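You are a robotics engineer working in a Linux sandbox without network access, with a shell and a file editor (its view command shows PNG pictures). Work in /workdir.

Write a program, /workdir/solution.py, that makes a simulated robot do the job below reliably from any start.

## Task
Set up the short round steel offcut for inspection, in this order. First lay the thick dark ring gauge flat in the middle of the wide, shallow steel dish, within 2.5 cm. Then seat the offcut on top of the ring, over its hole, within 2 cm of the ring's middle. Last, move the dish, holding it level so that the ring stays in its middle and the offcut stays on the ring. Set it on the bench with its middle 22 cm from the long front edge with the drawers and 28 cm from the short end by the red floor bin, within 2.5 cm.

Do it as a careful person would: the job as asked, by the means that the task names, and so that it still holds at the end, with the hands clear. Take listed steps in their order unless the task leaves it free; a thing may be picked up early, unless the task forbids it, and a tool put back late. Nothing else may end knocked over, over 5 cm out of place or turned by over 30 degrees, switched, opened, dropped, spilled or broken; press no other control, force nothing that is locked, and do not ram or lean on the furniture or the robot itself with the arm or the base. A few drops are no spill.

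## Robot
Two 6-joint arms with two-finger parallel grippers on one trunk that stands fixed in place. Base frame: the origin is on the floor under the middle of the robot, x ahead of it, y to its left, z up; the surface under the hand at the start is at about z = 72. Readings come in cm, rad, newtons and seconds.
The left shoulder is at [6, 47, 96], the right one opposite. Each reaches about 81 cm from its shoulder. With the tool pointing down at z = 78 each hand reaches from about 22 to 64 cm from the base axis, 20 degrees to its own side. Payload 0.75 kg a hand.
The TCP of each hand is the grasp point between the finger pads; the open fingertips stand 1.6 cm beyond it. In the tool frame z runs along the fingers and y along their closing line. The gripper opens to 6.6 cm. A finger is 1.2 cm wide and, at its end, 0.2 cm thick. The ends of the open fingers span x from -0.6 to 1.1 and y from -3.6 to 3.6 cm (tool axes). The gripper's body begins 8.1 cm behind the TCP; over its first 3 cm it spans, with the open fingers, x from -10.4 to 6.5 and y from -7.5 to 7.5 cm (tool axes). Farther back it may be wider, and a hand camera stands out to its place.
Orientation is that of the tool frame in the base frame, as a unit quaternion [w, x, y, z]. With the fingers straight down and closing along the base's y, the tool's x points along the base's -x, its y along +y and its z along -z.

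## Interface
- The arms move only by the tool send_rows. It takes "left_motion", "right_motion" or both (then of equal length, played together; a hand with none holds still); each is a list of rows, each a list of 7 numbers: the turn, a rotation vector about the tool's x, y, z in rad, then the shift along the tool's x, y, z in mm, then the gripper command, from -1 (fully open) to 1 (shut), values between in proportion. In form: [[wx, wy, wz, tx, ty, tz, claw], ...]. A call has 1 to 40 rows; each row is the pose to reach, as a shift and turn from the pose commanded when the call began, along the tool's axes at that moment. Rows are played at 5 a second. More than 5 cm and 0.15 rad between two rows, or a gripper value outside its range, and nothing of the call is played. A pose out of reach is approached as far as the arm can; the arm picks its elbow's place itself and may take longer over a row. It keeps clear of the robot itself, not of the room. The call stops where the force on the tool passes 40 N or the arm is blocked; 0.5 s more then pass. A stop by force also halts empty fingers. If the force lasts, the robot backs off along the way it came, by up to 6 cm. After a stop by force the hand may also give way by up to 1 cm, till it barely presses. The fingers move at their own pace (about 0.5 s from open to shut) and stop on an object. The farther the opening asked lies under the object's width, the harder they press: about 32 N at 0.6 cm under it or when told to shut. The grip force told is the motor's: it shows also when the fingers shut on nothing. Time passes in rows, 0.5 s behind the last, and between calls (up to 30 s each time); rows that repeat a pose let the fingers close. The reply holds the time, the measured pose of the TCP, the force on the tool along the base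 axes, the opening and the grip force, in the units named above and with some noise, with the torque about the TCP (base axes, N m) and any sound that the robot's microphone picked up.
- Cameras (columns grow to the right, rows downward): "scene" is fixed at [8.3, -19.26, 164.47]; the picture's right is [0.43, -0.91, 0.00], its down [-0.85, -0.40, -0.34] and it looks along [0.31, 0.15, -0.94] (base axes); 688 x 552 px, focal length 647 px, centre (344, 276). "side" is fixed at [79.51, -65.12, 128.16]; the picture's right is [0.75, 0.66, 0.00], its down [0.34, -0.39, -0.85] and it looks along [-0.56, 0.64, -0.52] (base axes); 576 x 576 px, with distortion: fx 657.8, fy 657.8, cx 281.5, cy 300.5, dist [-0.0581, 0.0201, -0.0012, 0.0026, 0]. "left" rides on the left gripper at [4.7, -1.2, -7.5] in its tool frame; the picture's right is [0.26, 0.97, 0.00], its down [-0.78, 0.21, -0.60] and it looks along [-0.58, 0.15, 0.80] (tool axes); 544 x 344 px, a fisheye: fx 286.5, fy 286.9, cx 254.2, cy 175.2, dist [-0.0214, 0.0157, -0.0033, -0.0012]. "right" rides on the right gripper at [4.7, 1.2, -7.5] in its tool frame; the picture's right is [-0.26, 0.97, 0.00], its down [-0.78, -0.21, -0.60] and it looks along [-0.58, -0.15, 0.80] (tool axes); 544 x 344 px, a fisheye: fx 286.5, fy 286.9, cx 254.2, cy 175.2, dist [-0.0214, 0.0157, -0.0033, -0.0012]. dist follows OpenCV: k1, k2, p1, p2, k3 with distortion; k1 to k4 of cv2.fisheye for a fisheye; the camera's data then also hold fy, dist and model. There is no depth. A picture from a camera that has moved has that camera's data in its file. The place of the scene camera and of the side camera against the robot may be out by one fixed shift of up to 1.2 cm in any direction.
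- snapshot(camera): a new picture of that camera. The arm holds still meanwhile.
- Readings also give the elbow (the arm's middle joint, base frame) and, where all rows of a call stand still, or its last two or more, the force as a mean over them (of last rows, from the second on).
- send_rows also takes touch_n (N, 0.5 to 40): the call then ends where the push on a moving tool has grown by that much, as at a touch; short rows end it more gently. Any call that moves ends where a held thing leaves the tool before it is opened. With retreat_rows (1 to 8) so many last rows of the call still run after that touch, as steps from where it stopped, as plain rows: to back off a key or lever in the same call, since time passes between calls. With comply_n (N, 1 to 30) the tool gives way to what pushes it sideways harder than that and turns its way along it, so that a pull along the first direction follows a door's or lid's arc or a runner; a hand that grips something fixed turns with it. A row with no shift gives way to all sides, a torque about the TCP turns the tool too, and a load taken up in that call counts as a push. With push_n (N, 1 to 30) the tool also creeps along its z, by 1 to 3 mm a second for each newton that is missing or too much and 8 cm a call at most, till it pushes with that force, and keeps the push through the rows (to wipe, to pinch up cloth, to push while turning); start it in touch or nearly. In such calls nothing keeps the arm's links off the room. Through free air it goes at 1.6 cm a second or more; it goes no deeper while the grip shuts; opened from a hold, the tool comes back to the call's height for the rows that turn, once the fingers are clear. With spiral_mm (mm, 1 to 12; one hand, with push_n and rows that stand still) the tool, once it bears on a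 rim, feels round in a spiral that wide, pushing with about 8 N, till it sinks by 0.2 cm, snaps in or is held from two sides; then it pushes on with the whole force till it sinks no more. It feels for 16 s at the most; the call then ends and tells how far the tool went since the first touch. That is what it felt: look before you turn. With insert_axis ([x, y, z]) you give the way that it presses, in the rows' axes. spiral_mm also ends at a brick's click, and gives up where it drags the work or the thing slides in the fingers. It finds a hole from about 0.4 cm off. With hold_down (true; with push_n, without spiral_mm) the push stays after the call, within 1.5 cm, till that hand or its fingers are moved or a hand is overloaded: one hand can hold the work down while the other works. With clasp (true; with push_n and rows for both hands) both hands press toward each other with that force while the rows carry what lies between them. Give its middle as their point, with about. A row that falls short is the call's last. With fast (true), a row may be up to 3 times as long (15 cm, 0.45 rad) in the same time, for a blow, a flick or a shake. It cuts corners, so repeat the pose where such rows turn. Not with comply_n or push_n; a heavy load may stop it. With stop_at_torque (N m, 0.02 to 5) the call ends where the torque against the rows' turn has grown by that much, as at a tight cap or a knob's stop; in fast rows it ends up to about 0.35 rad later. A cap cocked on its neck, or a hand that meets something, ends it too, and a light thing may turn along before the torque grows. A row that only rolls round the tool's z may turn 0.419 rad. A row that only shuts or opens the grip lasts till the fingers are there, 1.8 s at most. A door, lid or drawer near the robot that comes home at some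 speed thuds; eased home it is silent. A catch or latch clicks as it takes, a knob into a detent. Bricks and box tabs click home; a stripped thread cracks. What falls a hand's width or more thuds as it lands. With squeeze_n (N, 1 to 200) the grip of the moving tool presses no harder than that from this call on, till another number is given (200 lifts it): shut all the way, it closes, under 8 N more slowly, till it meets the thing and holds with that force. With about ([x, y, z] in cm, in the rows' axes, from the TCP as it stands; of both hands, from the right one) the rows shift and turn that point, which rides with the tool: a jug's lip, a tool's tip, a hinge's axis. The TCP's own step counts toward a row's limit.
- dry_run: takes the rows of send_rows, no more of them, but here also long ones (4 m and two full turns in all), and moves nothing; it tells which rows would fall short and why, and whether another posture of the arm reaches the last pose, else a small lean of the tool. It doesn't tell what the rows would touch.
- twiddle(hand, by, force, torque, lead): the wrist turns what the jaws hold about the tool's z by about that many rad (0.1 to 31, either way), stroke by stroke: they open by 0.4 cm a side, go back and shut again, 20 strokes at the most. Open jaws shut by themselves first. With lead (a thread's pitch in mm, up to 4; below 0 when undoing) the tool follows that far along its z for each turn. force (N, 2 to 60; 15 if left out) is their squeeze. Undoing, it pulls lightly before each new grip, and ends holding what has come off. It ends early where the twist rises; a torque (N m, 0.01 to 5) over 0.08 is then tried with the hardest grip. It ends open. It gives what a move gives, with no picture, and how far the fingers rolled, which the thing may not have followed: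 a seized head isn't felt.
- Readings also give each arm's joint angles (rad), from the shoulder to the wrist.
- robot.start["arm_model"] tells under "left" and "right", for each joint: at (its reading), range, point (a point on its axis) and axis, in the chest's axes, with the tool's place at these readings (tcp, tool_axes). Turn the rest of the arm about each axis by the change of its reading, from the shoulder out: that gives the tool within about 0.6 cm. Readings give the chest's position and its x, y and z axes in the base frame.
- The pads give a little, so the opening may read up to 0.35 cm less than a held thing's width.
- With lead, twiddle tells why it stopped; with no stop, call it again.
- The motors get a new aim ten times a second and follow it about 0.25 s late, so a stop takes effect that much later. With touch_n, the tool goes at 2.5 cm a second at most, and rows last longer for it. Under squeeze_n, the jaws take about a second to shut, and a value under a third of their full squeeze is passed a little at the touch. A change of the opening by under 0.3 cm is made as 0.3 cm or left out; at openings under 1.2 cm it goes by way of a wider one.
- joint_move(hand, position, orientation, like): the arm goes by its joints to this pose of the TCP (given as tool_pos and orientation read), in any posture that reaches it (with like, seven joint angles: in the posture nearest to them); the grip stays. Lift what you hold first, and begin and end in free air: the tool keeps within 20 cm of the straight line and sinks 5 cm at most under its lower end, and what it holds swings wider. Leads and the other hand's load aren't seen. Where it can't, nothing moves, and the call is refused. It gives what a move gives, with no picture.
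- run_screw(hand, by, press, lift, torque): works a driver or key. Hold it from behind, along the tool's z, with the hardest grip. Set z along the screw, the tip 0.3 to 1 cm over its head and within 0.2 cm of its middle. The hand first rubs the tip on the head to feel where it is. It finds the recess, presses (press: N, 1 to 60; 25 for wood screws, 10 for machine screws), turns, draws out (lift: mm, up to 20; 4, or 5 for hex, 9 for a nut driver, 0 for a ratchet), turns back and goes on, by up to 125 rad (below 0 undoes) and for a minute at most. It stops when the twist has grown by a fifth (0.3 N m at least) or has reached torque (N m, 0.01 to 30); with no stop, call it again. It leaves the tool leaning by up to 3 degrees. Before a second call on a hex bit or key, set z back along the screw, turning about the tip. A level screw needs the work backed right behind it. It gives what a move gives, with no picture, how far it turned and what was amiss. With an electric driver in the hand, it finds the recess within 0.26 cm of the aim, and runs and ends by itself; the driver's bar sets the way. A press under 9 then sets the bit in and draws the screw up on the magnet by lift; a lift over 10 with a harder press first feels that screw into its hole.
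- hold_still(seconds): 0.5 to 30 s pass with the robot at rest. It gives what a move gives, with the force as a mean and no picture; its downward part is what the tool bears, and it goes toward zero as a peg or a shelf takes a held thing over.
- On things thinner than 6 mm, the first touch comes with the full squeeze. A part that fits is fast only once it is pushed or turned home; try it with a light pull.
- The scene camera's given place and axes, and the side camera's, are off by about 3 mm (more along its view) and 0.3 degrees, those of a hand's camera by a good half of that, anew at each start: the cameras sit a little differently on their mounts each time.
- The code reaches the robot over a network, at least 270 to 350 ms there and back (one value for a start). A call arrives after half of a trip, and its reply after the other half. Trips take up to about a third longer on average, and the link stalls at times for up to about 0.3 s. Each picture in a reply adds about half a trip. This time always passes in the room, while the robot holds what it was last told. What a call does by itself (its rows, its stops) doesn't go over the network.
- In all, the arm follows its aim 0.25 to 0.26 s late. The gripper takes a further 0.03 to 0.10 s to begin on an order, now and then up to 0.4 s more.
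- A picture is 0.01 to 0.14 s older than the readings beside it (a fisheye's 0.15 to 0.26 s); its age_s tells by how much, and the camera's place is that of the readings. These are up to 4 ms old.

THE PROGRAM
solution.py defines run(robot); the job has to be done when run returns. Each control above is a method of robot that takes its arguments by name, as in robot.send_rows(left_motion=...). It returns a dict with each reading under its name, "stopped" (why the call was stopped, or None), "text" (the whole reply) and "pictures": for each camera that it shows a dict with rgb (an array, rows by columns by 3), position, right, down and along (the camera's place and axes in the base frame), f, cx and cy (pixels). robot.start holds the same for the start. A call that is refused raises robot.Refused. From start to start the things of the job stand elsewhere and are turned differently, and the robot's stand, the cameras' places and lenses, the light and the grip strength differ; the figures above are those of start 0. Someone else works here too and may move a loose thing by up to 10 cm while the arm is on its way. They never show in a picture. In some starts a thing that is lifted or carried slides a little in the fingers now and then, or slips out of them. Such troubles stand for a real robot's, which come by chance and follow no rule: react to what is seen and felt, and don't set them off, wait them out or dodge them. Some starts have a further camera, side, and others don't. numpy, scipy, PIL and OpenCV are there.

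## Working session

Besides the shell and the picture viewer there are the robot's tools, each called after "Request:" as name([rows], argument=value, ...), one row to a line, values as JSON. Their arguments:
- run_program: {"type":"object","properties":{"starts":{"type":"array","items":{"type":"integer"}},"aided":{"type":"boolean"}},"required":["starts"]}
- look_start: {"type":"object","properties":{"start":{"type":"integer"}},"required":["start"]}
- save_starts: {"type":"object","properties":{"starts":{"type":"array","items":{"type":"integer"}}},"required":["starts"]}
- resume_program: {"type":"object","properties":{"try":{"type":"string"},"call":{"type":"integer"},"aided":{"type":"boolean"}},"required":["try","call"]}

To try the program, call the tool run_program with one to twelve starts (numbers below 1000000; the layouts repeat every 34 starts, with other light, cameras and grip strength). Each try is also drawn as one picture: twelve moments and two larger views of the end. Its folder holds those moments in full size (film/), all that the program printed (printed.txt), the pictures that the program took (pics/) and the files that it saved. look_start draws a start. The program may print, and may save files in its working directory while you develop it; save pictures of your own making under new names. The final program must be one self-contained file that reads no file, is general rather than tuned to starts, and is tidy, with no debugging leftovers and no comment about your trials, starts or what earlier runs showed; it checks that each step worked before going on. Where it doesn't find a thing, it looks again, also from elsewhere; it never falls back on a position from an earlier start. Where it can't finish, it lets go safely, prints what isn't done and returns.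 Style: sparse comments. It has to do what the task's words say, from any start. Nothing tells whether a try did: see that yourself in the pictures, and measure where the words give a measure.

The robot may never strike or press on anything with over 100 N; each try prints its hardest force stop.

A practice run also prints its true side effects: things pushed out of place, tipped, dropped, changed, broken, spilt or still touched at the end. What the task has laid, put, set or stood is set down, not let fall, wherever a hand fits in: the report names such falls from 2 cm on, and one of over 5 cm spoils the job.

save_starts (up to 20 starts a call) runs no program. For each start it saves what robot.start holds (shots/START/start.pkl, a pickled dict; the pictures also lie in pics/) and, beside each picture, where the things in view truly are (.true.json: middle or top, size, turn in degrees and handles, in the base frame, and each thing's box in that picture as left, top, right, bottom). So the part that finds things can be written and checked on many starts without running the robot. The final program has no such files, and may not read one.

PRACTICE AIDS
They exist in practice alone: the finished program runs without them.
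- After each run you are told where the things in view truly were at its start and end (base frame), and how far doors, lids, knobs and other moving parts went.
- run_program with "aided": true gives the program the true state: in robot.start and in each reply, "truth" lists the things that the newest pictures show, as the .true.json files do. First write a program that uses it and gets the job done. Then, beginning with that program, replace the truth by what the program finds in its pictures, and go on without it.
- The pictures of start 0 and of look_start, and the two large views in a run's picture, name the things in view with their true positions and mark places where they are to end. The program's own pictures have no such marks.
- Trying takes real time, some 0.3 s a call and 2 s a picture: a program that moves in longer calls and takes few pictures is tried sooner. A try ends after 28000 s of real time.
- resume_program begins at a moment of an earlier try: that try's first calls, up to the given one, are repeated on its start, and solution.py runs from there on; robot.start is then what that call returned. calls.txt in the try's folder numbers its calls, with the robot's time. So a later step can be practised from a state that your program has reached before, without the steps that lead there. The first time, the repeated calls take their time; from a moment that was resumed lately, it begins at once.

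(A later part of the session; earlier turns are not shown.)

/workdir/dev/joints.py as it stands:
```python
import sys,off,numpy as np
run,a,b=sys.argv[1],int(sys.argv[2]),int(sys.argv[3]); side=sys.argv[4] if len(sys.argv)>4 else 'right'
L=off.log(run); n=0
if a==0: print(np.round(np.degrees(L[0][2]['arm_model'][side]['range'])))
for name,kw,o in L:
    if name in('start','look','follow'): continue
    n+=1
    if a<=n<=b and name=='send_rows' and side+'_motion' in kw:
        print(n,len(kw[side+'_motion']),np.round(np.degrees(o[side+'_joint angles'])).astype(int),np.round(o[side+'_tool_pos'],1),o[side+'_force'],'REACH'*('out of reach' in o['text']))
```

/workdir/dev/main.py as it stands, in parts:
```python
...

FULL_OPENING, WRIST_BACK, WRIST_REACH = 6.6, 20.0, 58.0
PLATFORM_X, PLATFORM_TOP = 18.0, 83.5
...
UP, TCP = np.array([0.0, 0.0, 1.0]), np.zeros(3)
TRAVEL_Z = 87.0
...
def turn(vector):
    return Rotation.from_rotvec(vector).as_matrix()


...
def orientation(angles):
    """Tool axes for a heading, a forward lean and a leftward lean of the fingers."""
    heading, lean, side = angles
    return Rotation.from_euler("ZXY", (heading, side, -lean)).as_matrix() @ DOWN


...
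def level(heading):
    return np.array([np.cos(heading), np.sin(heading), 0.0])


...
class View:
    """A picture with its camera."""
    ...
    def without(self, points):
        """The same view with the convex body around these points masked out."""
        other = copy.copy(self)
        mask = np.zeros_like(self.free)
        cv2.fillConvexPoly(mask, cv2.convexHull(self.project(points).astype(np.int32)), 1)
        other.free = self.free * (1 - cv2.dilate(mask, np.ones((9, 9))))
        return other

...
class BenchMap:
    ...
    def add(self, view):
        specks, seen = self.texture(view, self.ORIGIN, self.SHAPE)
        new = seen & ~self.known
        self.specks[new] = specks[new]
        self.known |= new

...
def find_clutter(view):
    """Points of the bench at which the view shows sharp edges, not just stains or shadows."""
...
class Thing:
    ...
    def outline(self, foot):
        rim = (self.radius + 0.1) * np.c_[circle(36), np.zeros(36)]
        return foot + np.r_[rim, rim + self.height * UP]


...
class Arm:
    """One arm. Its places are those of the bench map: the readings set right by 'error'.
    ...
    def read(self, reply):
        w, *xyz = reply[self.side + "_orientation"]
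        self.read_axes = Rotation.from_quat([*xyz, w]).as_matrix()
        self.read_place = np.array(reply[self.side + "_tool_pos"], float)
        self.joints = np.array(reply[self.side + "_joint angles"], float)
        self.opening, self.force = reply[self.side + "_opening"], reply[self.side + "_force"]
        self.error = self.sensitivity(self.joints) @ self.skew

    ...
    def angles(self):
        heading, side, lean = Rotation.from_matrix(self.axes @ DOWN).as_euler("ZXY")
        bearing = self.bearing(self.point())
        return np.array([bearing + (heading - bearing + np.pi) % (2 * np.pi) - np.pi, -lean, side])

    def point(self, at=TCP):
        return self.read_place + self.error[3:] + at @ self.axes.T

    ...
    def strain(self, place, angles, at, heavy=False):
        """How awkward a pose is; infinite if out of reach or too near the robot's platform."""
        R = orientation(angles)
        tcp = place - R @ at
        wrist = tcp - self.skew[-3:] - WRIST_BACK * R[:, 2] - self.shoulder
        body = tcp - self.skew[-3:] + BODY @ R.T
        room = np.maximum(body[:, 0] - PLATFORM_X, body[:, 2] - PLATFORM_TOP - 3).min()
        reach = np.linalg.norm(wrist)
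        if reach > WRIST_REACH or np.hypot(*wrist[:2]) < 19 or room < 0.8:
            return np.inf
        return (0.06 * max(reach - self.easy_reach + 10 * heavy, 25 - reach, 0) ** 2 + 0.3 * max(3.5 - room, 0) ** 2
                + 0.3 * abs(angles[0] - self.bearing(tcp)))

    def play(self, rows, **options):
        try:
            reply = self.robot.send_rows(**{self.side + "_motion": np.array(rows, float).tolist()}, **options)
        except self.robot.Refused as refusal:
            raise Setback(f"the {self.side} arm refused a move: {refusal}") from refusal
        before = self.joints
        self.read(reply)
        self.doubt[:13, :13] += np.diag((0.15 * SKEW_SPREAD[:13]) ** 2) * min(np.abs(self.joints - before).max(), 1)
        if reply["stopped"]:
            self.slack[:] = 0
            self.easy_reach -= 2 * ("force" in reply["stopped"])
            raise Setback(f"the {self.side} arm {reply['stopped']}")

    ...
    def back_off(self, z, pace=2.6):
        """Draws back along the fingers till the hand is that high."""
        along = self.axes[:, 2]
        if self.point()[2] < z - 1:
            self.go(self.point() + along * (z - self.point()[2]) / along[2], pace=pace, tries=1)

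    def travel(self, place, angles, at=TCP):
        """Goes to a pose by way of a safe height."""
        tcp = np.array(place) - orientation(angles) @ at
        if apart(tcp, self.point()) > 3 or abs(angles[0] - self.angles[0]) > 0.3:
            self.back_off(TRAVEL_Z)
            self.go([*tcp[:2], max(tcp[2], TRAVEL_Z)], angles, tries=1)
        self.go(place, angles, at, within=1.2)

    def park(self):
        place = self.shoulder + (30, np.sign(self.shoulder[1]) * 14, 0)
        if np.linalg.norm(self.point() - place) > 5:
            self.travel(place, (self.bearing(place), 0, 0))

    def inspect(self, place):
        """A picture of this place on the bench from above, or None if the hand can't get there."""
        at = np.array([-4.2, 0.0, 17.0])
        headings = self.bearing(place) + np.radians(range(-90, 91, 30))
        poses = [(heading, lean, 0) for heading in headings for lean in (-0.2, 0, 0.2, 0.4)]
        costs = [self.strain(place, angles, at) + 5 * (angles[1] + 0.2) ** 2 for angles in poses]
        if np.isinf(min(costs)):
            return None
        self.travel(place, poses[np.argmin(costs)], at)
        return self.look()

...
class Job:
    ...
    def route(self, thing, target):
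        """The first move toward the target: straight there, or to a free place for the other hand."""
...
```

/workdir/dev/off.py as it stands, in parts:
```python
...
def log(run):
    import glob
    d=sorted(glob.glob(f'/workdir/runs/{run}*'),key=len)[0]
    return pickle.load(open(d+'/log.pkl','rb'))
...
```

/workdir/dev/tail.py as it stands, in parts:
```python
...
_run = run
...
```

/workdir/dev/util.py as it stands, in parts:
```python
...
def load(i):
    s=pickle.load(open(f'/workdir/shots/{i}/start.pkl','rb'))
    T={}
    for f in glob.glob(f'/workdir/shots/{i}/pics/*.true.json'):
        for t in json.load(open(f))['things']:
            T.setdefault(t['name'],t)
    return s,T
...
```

```bash
cd /workdir/dev; python3 -c "
import off,numpy as np
m=off.log('034_start82')[0][2]['arm_model']['right']
for k,v in m.items(): print(k,np.round(np.array(v,float),3).tolist())"; python3 joints.py 028_start102 85 135
```

```text
at [0.471, -0.063, 0.0, 1.876, -0.002, 1.342, 0.472]
range [[-3.054, 3.054], [-1.815, 1.222], [0.0, 0.0], [0.035, 3.107], [-3.054, 3.054], [-1.833, 2.199], [-3.054, 3.054]]
point [[6.0, -47.0, -4.8], [6.0, -47.0, 0.0], [6.0, -47.0, 0.0], [9.6, -45.17, 30.32], [26.91, -36.36, 25.54], [35.57, -31.96, 23.15], [35.46, -32.03, 12.67]]
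axis [[0.0, 0.0, 1.0], [-0.453, 0.891, 0.0], [0.0, 0.0, 0.0], [-0.453, 0.891, 0.0], [0.865, 0.44, -0.239], [-0.454, 0.891, -0.002], [-0.01, -0.007, -1.0]]
slides [0.0, 0.0, 0.0, 0.0, 0.0, 0.0, 0.0]
tcp [35.38, -32.1, 3.17]
tool_axes [[-1.0, 0.002, 0.009], [0.002, 1.0, -0.007], [-0.009, -0.007, -1.0]]
85 3 [44 43  0 92  3 19 -2] [45.5 -8.8 74.7] [12.4, 11.9, -8.3] 
87 3 [44 43  0 91  1 19  0] [46.  -8.6 75.1] [-1.7, -1.7, -7.6] 
88 3 [43 43  0 91  3 19 -3] [45.9 -8.6 75.1] [12.4, 11.1, -9.5] 
89 4 [44 47  0 87  2 19 -1] [46.8 -7.5 73.8] [-9.6, -11.4, 6.4] 
90 3 [44 47  0 87  3 18 -2] [46.7 -7.6 73.4] [-2.3, -1.4, 6.8] 
92 3 [43 47  0 87  3 18 -3] [46.8 -7.7 73.4] [2.0, 3.5, 5.6] 
93 9 [44 44  0 88  2 22 -1] [46.4 -8.1 75.5] [12.9, 12.0, -9.3] 
94 5 [44 43  0 88  3 21 -2] [46.9 -7.5 76.6] [0.9, -0.1, -8.5] 
96 18 [ 31  25   0 125  87   5 -90] [ 41.6 -23.3  77.4] [10.2, 7.0, -9.7] 
97 3 [  31   25    0  126  110    5 -112] [ 41.7 -23.5  77.1] [0.9, 1.1, 1.4] 
98 4 [  32   24    0  127  101    3 -101] [ 41.5 -23.5  77.8] [11.6, 4.9, -9.4] REACH
99 4 [ 32  23   0 127  97   3 -96] [ 41.6 -23.7  78. ] [7.5, 2.1, -7.0] REACH
100 13 [  14   12    0  145  129   10 -140] [ 38.  -35.8  79.4] [10.3, 5.0, -7.4] 
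101 3 [  14   13    0  144  129   12 -141] [ 38.3 -35.9  79.2] [-8.8, -0.7, 6.5] 
103 5 [  14   15    0  144  140   13 -152] [ 38.6 -35.8  78.2] [-8.9, -3.5, 5.9] 
104 6 [  14   16    0  144  142   13 -154] [ 38.8 -35.8  78.1] [-8.1, -3.4, 9.5] 
106 3 [  14   16    0  144  142   14 -154] [ 38.9 -35.6  78.1] [-5.3, -1.1, 5.4] 
107 6 [  13    6    0  148  115   11 -128] [ 36.5 -36.4  81.1] [10.5, 4.0, -7.3] 
109 5 [ 10 -13   0 152  41  18 -56] [ 32.7 -38.3  86.6] [11.5, 4.5, -6.6] 
110 16 [-23   0   0 110   2  73   3] [ 36.7 -59.   95.6] [-11.2, 4.5, -4.9] 
112 10 [ -5  -6   0 140  27  44   7] [ 32.9 -43.3  87.1] [2.5, -2.6, 7.8] 
113 3 [ -5  -3   0 140  29  41   5] [ 33.1 -43.2  85.3] [2.0, -2.4, 7.8] 
115 8 [ -3  11   0 142  45  28 -11] [ 33.9 -41.7  79.1] [0.1, -1.8, 5.6] 
117 6 [  0  19   0 140  58  22 -22] [ 34.6 -40.6  75.5] [-9.1, -2.3, 7.6] 
118 3 [  0  19   0 141  59  23 -23] [ 34.3 -40.3  75.5] [4.0, -0.7, 3.3] 
120 3 [  0  19   0 141  60  23 -23] [ 34.3 -40.2  75.6] [5.4, 2.1, 2.6] 
122 8 [ -3  18   0 142  68  25 -35] [ 34.4 -40.5  76.3] [13.1, 1.0, -14.4] 
123 4 [ -2  17   0 143  67  25 -33] [ 34.3 -40.4  76.6] [11.8, -1.9, -14.3] 
125 8 [ -6  17   0 144  77  28 -46] [ 34.7 -40.6  77.2] [1.6, 1.0, -1.5] 
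127 16 [ 20  20   0 139  96  20 -41] [ 35.8 -29.2  76.9] [-8.5, -6.4, 2.3] 
128 3 [ 19  20   0 139  94  21 -39] [ 35.7 -29.   77.1] [-9.4, -0.5, 0.8] 
130 16 [ 38  26   0 124  74  13  -1] [ 36.3 -18.   76.6] [-9.5, -7.7, 1.3] 
131 3 [ 38  26   0 124  76  14  -2] [ 36.1 -17.6  76.6] [5.3, 3.3, -12.8] 
133 16 [ 49  35   0 105  29  16  54] [36.9 -7.4 76.3] [-10.0, -12.7, 0.0] 
134 3 [ 49  36   0 104  28  15  56] [37.  -6.9 76.3] [-7.0, -9.4, 1.6] 
```

```bash
cd /workdir/dev; cat course_t.py; cat equiv.py; ls ../shots | tr '\n' ' '
```

```text
import off,main as M,numpy as np,re,glob
for d in sorted(glob.glob('/workdir/runs/0*_start*')):
    run=d.split('/')[-1]
    if int(run[:3])<17: continue
    try: lines=open(d+'/dbg.txt').read().split('\n')
    except Exception: continue
    ks=[i for i,l in enumerate(lines) if l.startswith('  gripped dish')]
    if not ks: continue
    L=off.log(run)
    class R: start=L[0][2]
    if 'arm_model' not in R.start: continue
    for k in ks[:1]+([ks[2]] if run=='030_start210' else []):
        k=[i for i in range(k) if lines[i].startswith('route')][-1]
        if 'survey' not in lines[k-1]: continue
        job=M.Job(R); job.places={a:np.array(b) for a,b in eval(lines[k-1].split('survey')[1]).items()}
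        n=[int(l.split('[')[1].split()[0]) for l in lines[:k] if l.startswith('  [') and 'scene' in l][-1]
        g=[l for l in lines if l.startswith(' goal')][0]; job.goal=np.r_[[float(x) for x in re.findall(r'[-\d.]+',g)],72]
        o=[o for name,kw,o in L if name not in('start','look','follow')][n-1]
        scene=M.View(o['pictures']['scene'])
        for t in M.STACK: scene=scene.without(t.outline(job.places[t.name]))
        job.clutter=M.find_clutter(scene)
        mv=job.route(M.DISH,job.goal); C=list(job.course(mv,mv.source)); P=np.array([p for p,h in C])
        line=np.linspace(mv.source,mv.target,len(C)); sw=np.hypot(*(P-line)[:,:2].T).round()
        ob=job.obstacles(M.DISH)
        if sw.any() or P[:,2].max()>74: print(run,mv.arm.side,' '.join('%.0f,%.0f%s'%(*p[:2],'^'*int(p[2]>74)) for p in P),'swerve',sw,'crowd %.1f -> %.1f'%(job.crowding(ob,M.DISH,mv.source,mv.target),max(job.crowding(ob,M.DISH,a,b) for a,b in zip(P,P[1:]))))
import pickle,numpy as np,main as N,main_v6d as O,off
class R:
    start=pickle.load(open('/workdir/shots/7/start.pkl','rb'))
rnd=np.random.default_rng(0); bad=0
for k in range(14):
    P={'dish':np.r_[rnd.uniform([30,-45],[55,-15]),72],'ring':np.r_[rnd.uniform([25,-10],[52,5]),72],'offcut':np.r_[rnd.uniform([25,-20],[52,5]),72]}
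    out=[]
    for M in (N,O):
        j=M.Job(R); j.goal=np.array([41.,12,72]); j.places=dict(P); j.clutter=np.array([[54.,-5],[56,-5]])
        mv=[j.route(M.RING,P['dish']+1.45*M.UP),j.route(M.DISH,j.goal)]
        if k<4: mv.append((getattr(j,'stand_up',None) or j.right)(M.LYING[3*k]))
        out.append(np.concatenate([np.r_[m.target,m.at,m.take,m.put,m.cost] for m in mv]))
    bad+=not np.allclose(*out)
print('plan differences',bad)
V=off.views('027_start70')
for n,cam,v,T,info in V[10:40:3]:
    c=np.r_[v.place[:2],72] if cam!='scene' else np.array([41,-17,72.])
    for a in ('DISH','RING','BEDDED_RING','OFFCUT'):
        x,y=[[np.r_[f,s] for f,s in getattr(M,a).sightings(v,c,12)] for M in (N,O)]
        assert np.allclose(x,y)
for n,cam,v,T,info in V[1:5]:
    for w in (((28.0, 22.0), (56.0, 56.0), 1, -1),((8.0, -4.0), (34.0, 28.0), 0, 1)):
        x,y=N.find_edge(v,*w),O.find_edge(v,*w); assert (x is None and y is None) or np.allclose(x,y)
print('same')
0 1 10 11 12 13 14 15 16 17 18 19 2 20 21 22 23 24 25 26 27 28 29 3 30 31 32 33 34 35 36 37 38 39 4 5 6 7 8 9 
```

```bash
cd /workdir/dev; cat > bend_t.py <<'E'
import off,main as M,numpy as np,glob
from scipy.spatial.transform import Rotation
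def bend(wrist,z):
    reach=np.linalg.norm(wrist); side=np.cross(M.UP,wrist); side/=np.linalg.norm(side)
    fore=M.turn(side*np.arccos(min(reach/60.6,1)))@wrist/reach
    return np.degrees(np.arcsin(np.cross(fore,z)@side)), np.degrees(np.arcsin(z@side))
for run in ('028_start102','027_start77','031_start52','034_start56'):
    L=off.log(run); n=0; k=0
    for name,kw,o in L:
        if name in('start','look','follow'): continue
        n+=1
        if name=='send_rows' and 'right_motion' in kw:
            j=np.degrees(o['right_joint angles'])
            if abs(j[5])<9 and k<6:
                k+=1; w,*xyz=o['right_orientation']; z=Rotation.from_quat([*xyz,w]).as_matrix()[:,2]
                wrist=np.array(o['right_tool_pos'])-20*z-[6,-47,96]
                print(run,n,np.round(j[4:6]),'true',np.round([j[5]*np.cos(np.radians(j[4])),j[5]*np.sin(np.radians(j[4]))]),'pred',np.round(bend(wrist,z)))
E
python3 bend_t.py; grep -h '^route' ../runs/028_start102/dbg.txt ../runs/027_start77/dbg.txt ../runs/031_start52/dbg.txt; grep '^route' ../runs/034_start56/dbg.txt | head -8
```

```text
028_start102 64 [-134.    5.] true [-4. -4.] pred [-3. -4.]
028_start102 65 [-136.    6.] true [-4. -4.] pred [-3. -4.]
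028_start102 67 [-146.    8.] true [-7. -5.] pred [-6. -5.]
028_start102 68 [-144.    9.] true [-7. -5.] pred [-6. -5.]
028_start102 96 [87.  5.] true [0. 5.] pred [1. 5.]
028_start102 97 [110.   5.] true [-2.  4.] pred [-1.  4.]
027_start77 31 [27.  9.] true [8. 4.] pred [9. 4.]
027_start77 34 [37.  5.] true [4. 3.] pred [5. 3.]
027_start77 35 [41.  4.] true [3. 2.] pred [4. 2.]
027_start77 37 [51.  3.] true [2. 3.] pred [3. 3.]
027_start77 38 [60.  3.] true [2. 3.] pred [3. 3.]
027_start77 40 [62.  3.] true [1. 3.] pred [3. 3.]
031_start52 135 [84.  5.] true [0. 5.] pred [1. 5.]
031_start52 136 [80.  5.] true [1. 5.] pred [2. 5.]
034_start56 76 [43.  5.] true [4. 3.] pred [4. 3.]
034_start56 77 [52.  4.] true [2. 3.] pred [3. 3.]
034_start56 79 [65.  2.] true [1. 2.] pred [2. 2.]
034_start56 80 [80.  1.] true [0. 1.] pred [1. 1.]
034_start56 81 [80.  1.] true [0. 1.] pred [1. 1.]
034_start56 82 [80.  1.] true [0. 1.] pred [1. 1.]
route right ring [51.  3. 72.] [ 37. -36.  73.] [[45, 30, 0], [45, 30, 0]] 14.5
route left ring [57.  3. 72.] [37. -4. 72.] [[-45, 30, 0], [-60, 30, 0]] 30.5
route right ring [37. -4. 72.] [ 37. -36.  73.] [[60, 30, 0], [15, 30, 0]] 11.4
route right dish [ 37. -36.  72.] [41. 11. 72.] [[-30, 0, 18], [-30, 0, 18]] 4.6
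route right offcut [46. -7. 72.] [ 37. -36.  76.] [[45, 30, 0], [30, 30, 0]] 11.4
route right dish [ 37. -36.  72.] [41. 11. 72.] [[-30, 0, 18], [-30, 0, 18]] 2.7
route right ring [50. -4. 72.] [ 41. -42.  73.] [[45, 20, 0], [15, 20, 0]] 2.9
route right dish [ 41. -42.  72.] [47. 12. 72.] [[-30, 0, 18], [-30, 0, 18]] 6.5
route right offcut [ 37. -27.  72.] [ 40. -43.  76.] [[30, 0, 0], [15, 0, 0]] 0.1
route right dish [ 41. -42.  72.] [37.  8. 72.] [[-15, 0, 18], [-15, 0, 18]] 6.1
route left dish [36.  8. 72.] [47. 12. 72.] [[0, 0, -18], [0, 0, -18]] 0.4
route right ring [ 33. -13.  72.] [ 43. -47.  73.] [[45, 0, 0], [0, 0, 0]] 0.1
route right dish [ 47. -47.  72.] [35. 12. 72.] [[-30, 0, 18], [-30, 0, 18]] 3.9
route right offcut [ 37. -23.  72.] [ 44. -48.  76.] [[30, 0, 0], [0, 0, 0]] 0.1
route right ring [ 44. -48.  73.] [ 47. -47.  73.] [[15, -10, 0], [0, -10, 0]] 1.1
route right dish [ 46. -47.  72.] [35. 12. 72.] [[-30, 0, 18], [-30, 0, 18]] 3.9
route right ring [ 55. -18.  72.] [ 45. -33.  73.] [[30, 15, 0], [15, 15, 0]] 1.1
route right ring [ 60. -25.  72.] [ 45. -33.  73.] [[15, 15, 0], [15, 15, 0]] 1.7
route right ring [ 58. -24.  72.] [ 45. -33.  73.] [[15, 15, 0], [15, 15, 0]] 1.1
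route right lying [ 54. -27.  72.] [ 36.  -16.   72.6] [[45, -5, 0], [45, 35, 0]] 1.0
route right ring [ 32. -18.  72.] [ 45. -33.  73.] [[45, 0, 0], [15, 0, 0]] 0.1
route right ring [ 36. -21.  72.] [ 45. -33.  73.] [[15, 0, 0], [15, 0, 0]] 0.2
route right lying [ 42. -23.  72.] [ 36.  -16.   72.6] [[120, -5, 0], [45, 35, 0]] 2.3
route right ring [ 34. -18.  72.] [ 45. -33.  73.] [[45, 0, 0], [15, 0, 0]] 0.1
```

```bash
cd /workdir/dev; cp main.py main_v8b.py; python3 - <<'E'
s=open('main.py').read()
def between(t,x,y): i=t.index(x); return t[i:t.index(y,i)]
def rep(x,y):
    global s
    assert s.count(x)==1,(x,s.count(x)); s=s.replace(x,y)
rep("FULL_OPENING, WRIST_BACK, WRIST_REACH = 6.6, 20.0, 58.0","FULL_OPENING, WRIST_BACK, WRIST_REACH, ARM_LENGTH = 6.6, 20.0, 58.0, 60.6")
rep(between(s,'        reach = np.linalg.norm(wrist)','    def play('),'''        reach, radius = np.linalg.norm(wrist), np.hypot(*wrist[:2])
        if reach > WRIST_REACH or radius < 19 or room < 0.8:
            return np.inf
        fingers = complex(*R[:2, 2]) / complex(*wrist[:2]) * radius
        forearm = np.arctan2(wrist[2], radius) - np.arccos(reach / ARM_LENGTH)
        bend = forearm - np.arctan2(R[2, 2], fingers.real) + 0.7 * abs(fingers.imag)  # a straight wrist may flip over
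        return (0.06 * max(reach - self.easy_reach + 10 * heavy, 25 - reach, 0) ** 2 + 0.3 * max(3.5 - room, 0) ** 2
                + 130 * max(0.26 - bend, 0) ** 2 + 0.3 * abs(angles[0] - self.bearing(tcp)))

''')
rep(between(s,'    def park(self):','    def inspect('),'''    def unflip(self):
        """Turns the wrist back if it has flipped over."""
        if abs(self.joints[4]) > 2:
            bearing = self.bearing(self.point())
            place = self.shoulder + 33 * level(bearing)
            x, y, z, w = Rotation.from_matrix(orientation((bearing, 0.5, 0))).as_quat()
            with suppress(self.robot.Refused):
                self.read(self.robot.joint_move(hand=self.side, position=place.tolist(), orientation=[w, x, y, z],
                                                like=[bearing, 0, 0, 2.2, 0, 0.6, 0]))
            self.slack[:] = 0

    def park(self):
        place = self.shoulder + (30, np.sign(self.shoulder[1]) * 14, 0)
        if np.linalg.norm(self.point() - place) > 5:
            self.travel(place, (self.bearing(place), 0, 0))

''')
rep('''            self.back_off(TRAVEL_Z)
''','''            self.back_off(TRAVEL_Z)
            self.unflip()
''')
open('main.py','w').write(s)
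E
cat > plans.py <<'E'
import pickle,json,glob,sys,numpy as np,importlib,time
from multiprocessing import Pool
A,B=[importlib.import_module(m) for m in sys.argv[1:3]]
def one(k):
    class R: start=pickle.load(open('/workdir/shots/%d/start.pkl'%k,'rb'))
    T={}
    for f in glob.glob('/workdir/shots/%d/pics/*.true.json'%k):
        j=json.load(open(f)); j=j if isinstance(j,list) else j.get('things',j.get('truth'))
        for t in j: T[t['name']]=t
    P={n:np.r_[[t for m,t in T.items() if m.endswith(e)][0]['centre'][:2],72] for n,e in(('dish','dish'),('ring','gauge'),('offcut','offcut'))}
    if 'outfeed switch' in T: top=np.array(T['outfeed switch']['centre'][:2])-(12.6,26)
    else: t=[t for m,t in T.items() if 'bench top' in m][0]; top=np.array((t.get('top') or t['centre'])[:2])
    out=[]
    for M in (A,B):
        j=M.Job(R); j.goal=np.r_[top+(-13,72),72]; j.places={a:b.copy() for a,b in P.items()}
        scene=M.View(R.start['pictures']['scene'])
        for t in M.STACK: scene=scene.without(t.outline(P[t.name]))
        j.clutter=M.find_clutter(scene); rows=[]; t0=time.time()
        for thing,target in((M.RING,P['dish']+1.45*M.UP),(M.OFFCUT,P['dish']+3.85*M.UP),(M.DISH,j.goal)):
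            for _ in range(3):
                mv=j.route(thing,target); j.places[thing.name]=mv.target
                rows.append('%s %s %s>%s %s %.1f'%(mv.arm.side[0],thing.name,np.round(mv.source[:2]).astype(int),np.round(mv.target[:2]).astype(int),np.round(np.degrees([mv.take,mv.put])).astype(int).tolist(),mv.cost))
                if mv.target is target: break
        out.append(rows)
    cut=lambda r:r.rsplit(' ',1)[0]
    a,b=out; return k,[r for r in a if cut(r) not in map(cut,b)],[r for r in b if cut(r) not in map(cut,a)],time.time()-t0
with Pool(2) as p:
    for k,a,b,t in p.imap(one,range(34)):
        if a or b: print(k,'%.0fs'%t); [print('   -',r) for r in a]; [print('   +',r) for r in b]
E
time python3 plans.py main_v8b main
```

```text
2 0s
   - l dish [36  2]>[46 12] [[30, 0, -18], [60, 0, -18]] 1.3
   + l dish [36  2]>[46 12] [[15, 0, -18], [-30, 0, -18]] 1.5multiprocessing.pool.RemoteTraceback: 
"""
Traceback (most recent call last):
  File "/workdir/dev/plans.py", line 12, in one
    else: t=[t for m,t in T.items() if 'bench top' in m][0]; top=np.array((t.get('top') or t['centre'])[:2])
            ~~~~~~~~~~~~~~~~~~~~~~~~~~~~~~~~~~~~~~~~~~~~^^^
IndexError: list index out of range
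"""

The above exception was the direct cause of the following exception:

Traceback (most recent call last):
  File "/workdir/dev/plans.py", line 28, in <module>
    for k,a,b,t in p.imap(one,range(34)):
                   ~~~~~~^^^^^^^^^^^^^^^
IndexError: list index out of range

real	0m3.304s
user	0m6.042s
sys	0m0.132s
```

```bash
cd /workdir/dev; python3 - <<'E'
s=open('plans.py').read()
s=s.replace("    else: t=[t for m,t in T.items() if 'bench top' in m][0]; top=np.array((t.get('top') or t['centre'])[:2])","""    else:
        t=[t for m,t in T.items() if 'bench top' in m]; top=np.array((t[0].get('top') or t[0]['centre'])[:2]) if t else np.array([59,-60.])""")
open('plans.py','w').write(s)
E
time python3 plans.py main_v8b main
```

```text
2 0s
   - l dish [36  2]>[46 12] [[30, 0, -18], [60, 0, -18]] 1.3
   + l dish [36  2]>[46 12] [[15, 0, -18], [-30, 0, -18]] 1.5
3 0s
   - l dish [36  2]>[46 12] [[30, 0, -18], [45, 0, -18]] 4.6
   + l dish [36  2]>[46 12] [[-165, 0, 18], [-105, 0, 18]] 5.2
4 0s
   - l dish [42  2]>[46 12] [[30, 0, -18], [30, 0, -18]] 2.3
   + l dish [42  2]>[46 12] [[30, 0, -18], [15, 0, -18]] 2.3
8 0s
   - l dish [31  2]>[41 17] [[0, 0, -18], [45, 0, -18]] 4.0
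   + l dish [31  2]>[41 17] [[-180, 0, 18], [-90, 0, 18]] 4.8
9 0s
   - r ring [49 -4]>[ 41 -42] [[30, 20, 0], [15, 20, 0]] 2.9
   - l dish [48  8]>[46 12] [[45, 0, -18], [45, 0, -18]] 2.6
   + r ring [49 -4]>[ 41 -42] [[30, 20, 0], [45, 20, 0]] 3.0
   + l dish [48  8]>[46 12] [[-120, 0, 18], [-105, 0, 18]] 2.8
13 1s
   - r dish [ 58 -32]>[48  8] [[-60, 0, 18], [-45, 0, 18]] 3.4
   - l dish [48  8]>[46 12] [[45, 0, -18], [45, 0, -18]] 2.0
   + r dish [ 58 -32]>[48  8] [[-45, 0, 18], [-45, 0, 18]] 3.6
   + l dish [48  8]>[46 12] [[-120, 0, 18], [-105, 0, 18]] 2.2
17 0s
   - r dish [ 56 -25]>[46  7] [[120, 0, -18], [135, 0, -18]] 2.9
   + r dish [ 56 -25]>[46  7] [[-45, 0, 18], [-45, 0, 18]] 3.0
26 0s
   - r dish [ 36 -28]>[36 12] [[-30, 0, 18], [-15, 0, 18]] 13.4
   + r dish [ 36 -28]>[36 12] [[45, 0, -18], [165, 0, -18]] 13.9
real	0m14.773s
user	0m28.271s
sys	0m0.368s
```

```bash
cd /workdir/runs; grep -h '^route.* dish ' 0{17,18,19,2*,3*}_*/dbg.txt | sed -E 's/route (\w+) dish .*\[\[(-?[0-9]+), 0, (-?18)\], \[(-?[0-9]+).*/\1 \3 \2 \4/' | sort | uniq -c | sort -k2,2 -k3,3 -k4,4n | awk '{printf "%s %s %s>%s x%s; ", substr($2,1,1),$3,$4,$5,$1}'
```

```text
l -18 -30>-30 x1; l -18 -25>-24 x1; l -18 -15>-15 x4; l -18 -12>-11 x1; l -18 -12>-26 x1; l -18 0>0 x7; l -18 17>-12 x1; l -18 30>20 x1; l -18 30>30 x1; r -18 105>135 x1; r -18 120>135 x2; r 18 -60>-30 x2; r 18 -60>-45 x2; r 18 -51>-36 x1; r 18 -45>-30 x1; r 18 -32>-31 x2; r 18 -30>-26 x2; r 18 -30>-30 x35; r 18 -29>-27 x1; r 18 -26>-30 x1; r 18 -25>-31 x1; r 18 -24>-31 x1; r 18 -22>-31 x2; r 18 -21>-31 x2; r 18 -20>-10 x1; r 18 -20>-30 x2; r 18 -18>-18 x2; r 18 -16>-19 x3; r 18 -15>-18 x2; r 18 -15>-30 x3; r 18 -15>-15 x8; r 18 -14>-18 x1; r 18 -12>-27 x1; r 18 -11>-19 x2; r 18 -10>-18 x1; r 18 -10>-26 x1; r 18 -10>-17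 x2; r 18 -9>-13 x1; r 18 -9>-17 x4; r 18 -3>-19 x1; r 18 -3>4 x1; r 18 0>-45 x1; r 18 0>-30 x3; r 18 0>-15 x6; r 18 0>0 x8; r 18 3>14 x1; r 18 4>0 x1; r 18 6>1 x2; r 18 7>6 x1; r 18 9>1 x4; r 18 11>-31 x2; r 18 12>-31 x1; r 18 15>-30 x1; r 18 15>-15 x4; r 18 15>15 x5; r 18 30>30 x1; grep: 019_*/dbg.txt: No such file or directory
```

```bash
cd /workdir/dev; cat > exp_g.py <<'E'
def experiment(R):
    transfer, done = Job.transfer, set()
    def transfer2(self, move, holder):
        transfer(self, move, holder)
        arm = move.arm
        if arm.side not in done:
            done.add(arm.side); b = arm.bearing(arm.point()); place = arm.shoulder + 33 * level(b) - 5 * UP
            arm.back_off(TRAVEL_Z)
            x, y, z, w = Rotation.from_matrix(orientation((b, 0.4, 0.12))).as_quat()
            for s in (1, -1):
                try: arm.read(R.joint_move(hand=arm.side, position=place.tolist(), orientation=[w, x, y, z], like=[b, 0, 0, 2.2, 2.9 * s, -0.6, -2.9 * s]))
                except R.Refused as e: print('refused', e)
                print('flipped', np.round(np.degrees(arm.joints)))
                if abs(arm.joints[4]) > 2: break
    Job.transfer = transfer2
    unflip = Arm.unflip
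    def unflip2(self):
        j = self.joints; unflip(self)
        if abs(j[4]) > 2: print('unflip', np.round(np.degrees(j)), '->', np.round(np.degrees(self.joints)), np.round(self.point()))
    Arm.unflip = unflip2
    _run(R)
E
cat main.py tail.py exp_g.py > ../solution.py
```

```text
(no output)
```

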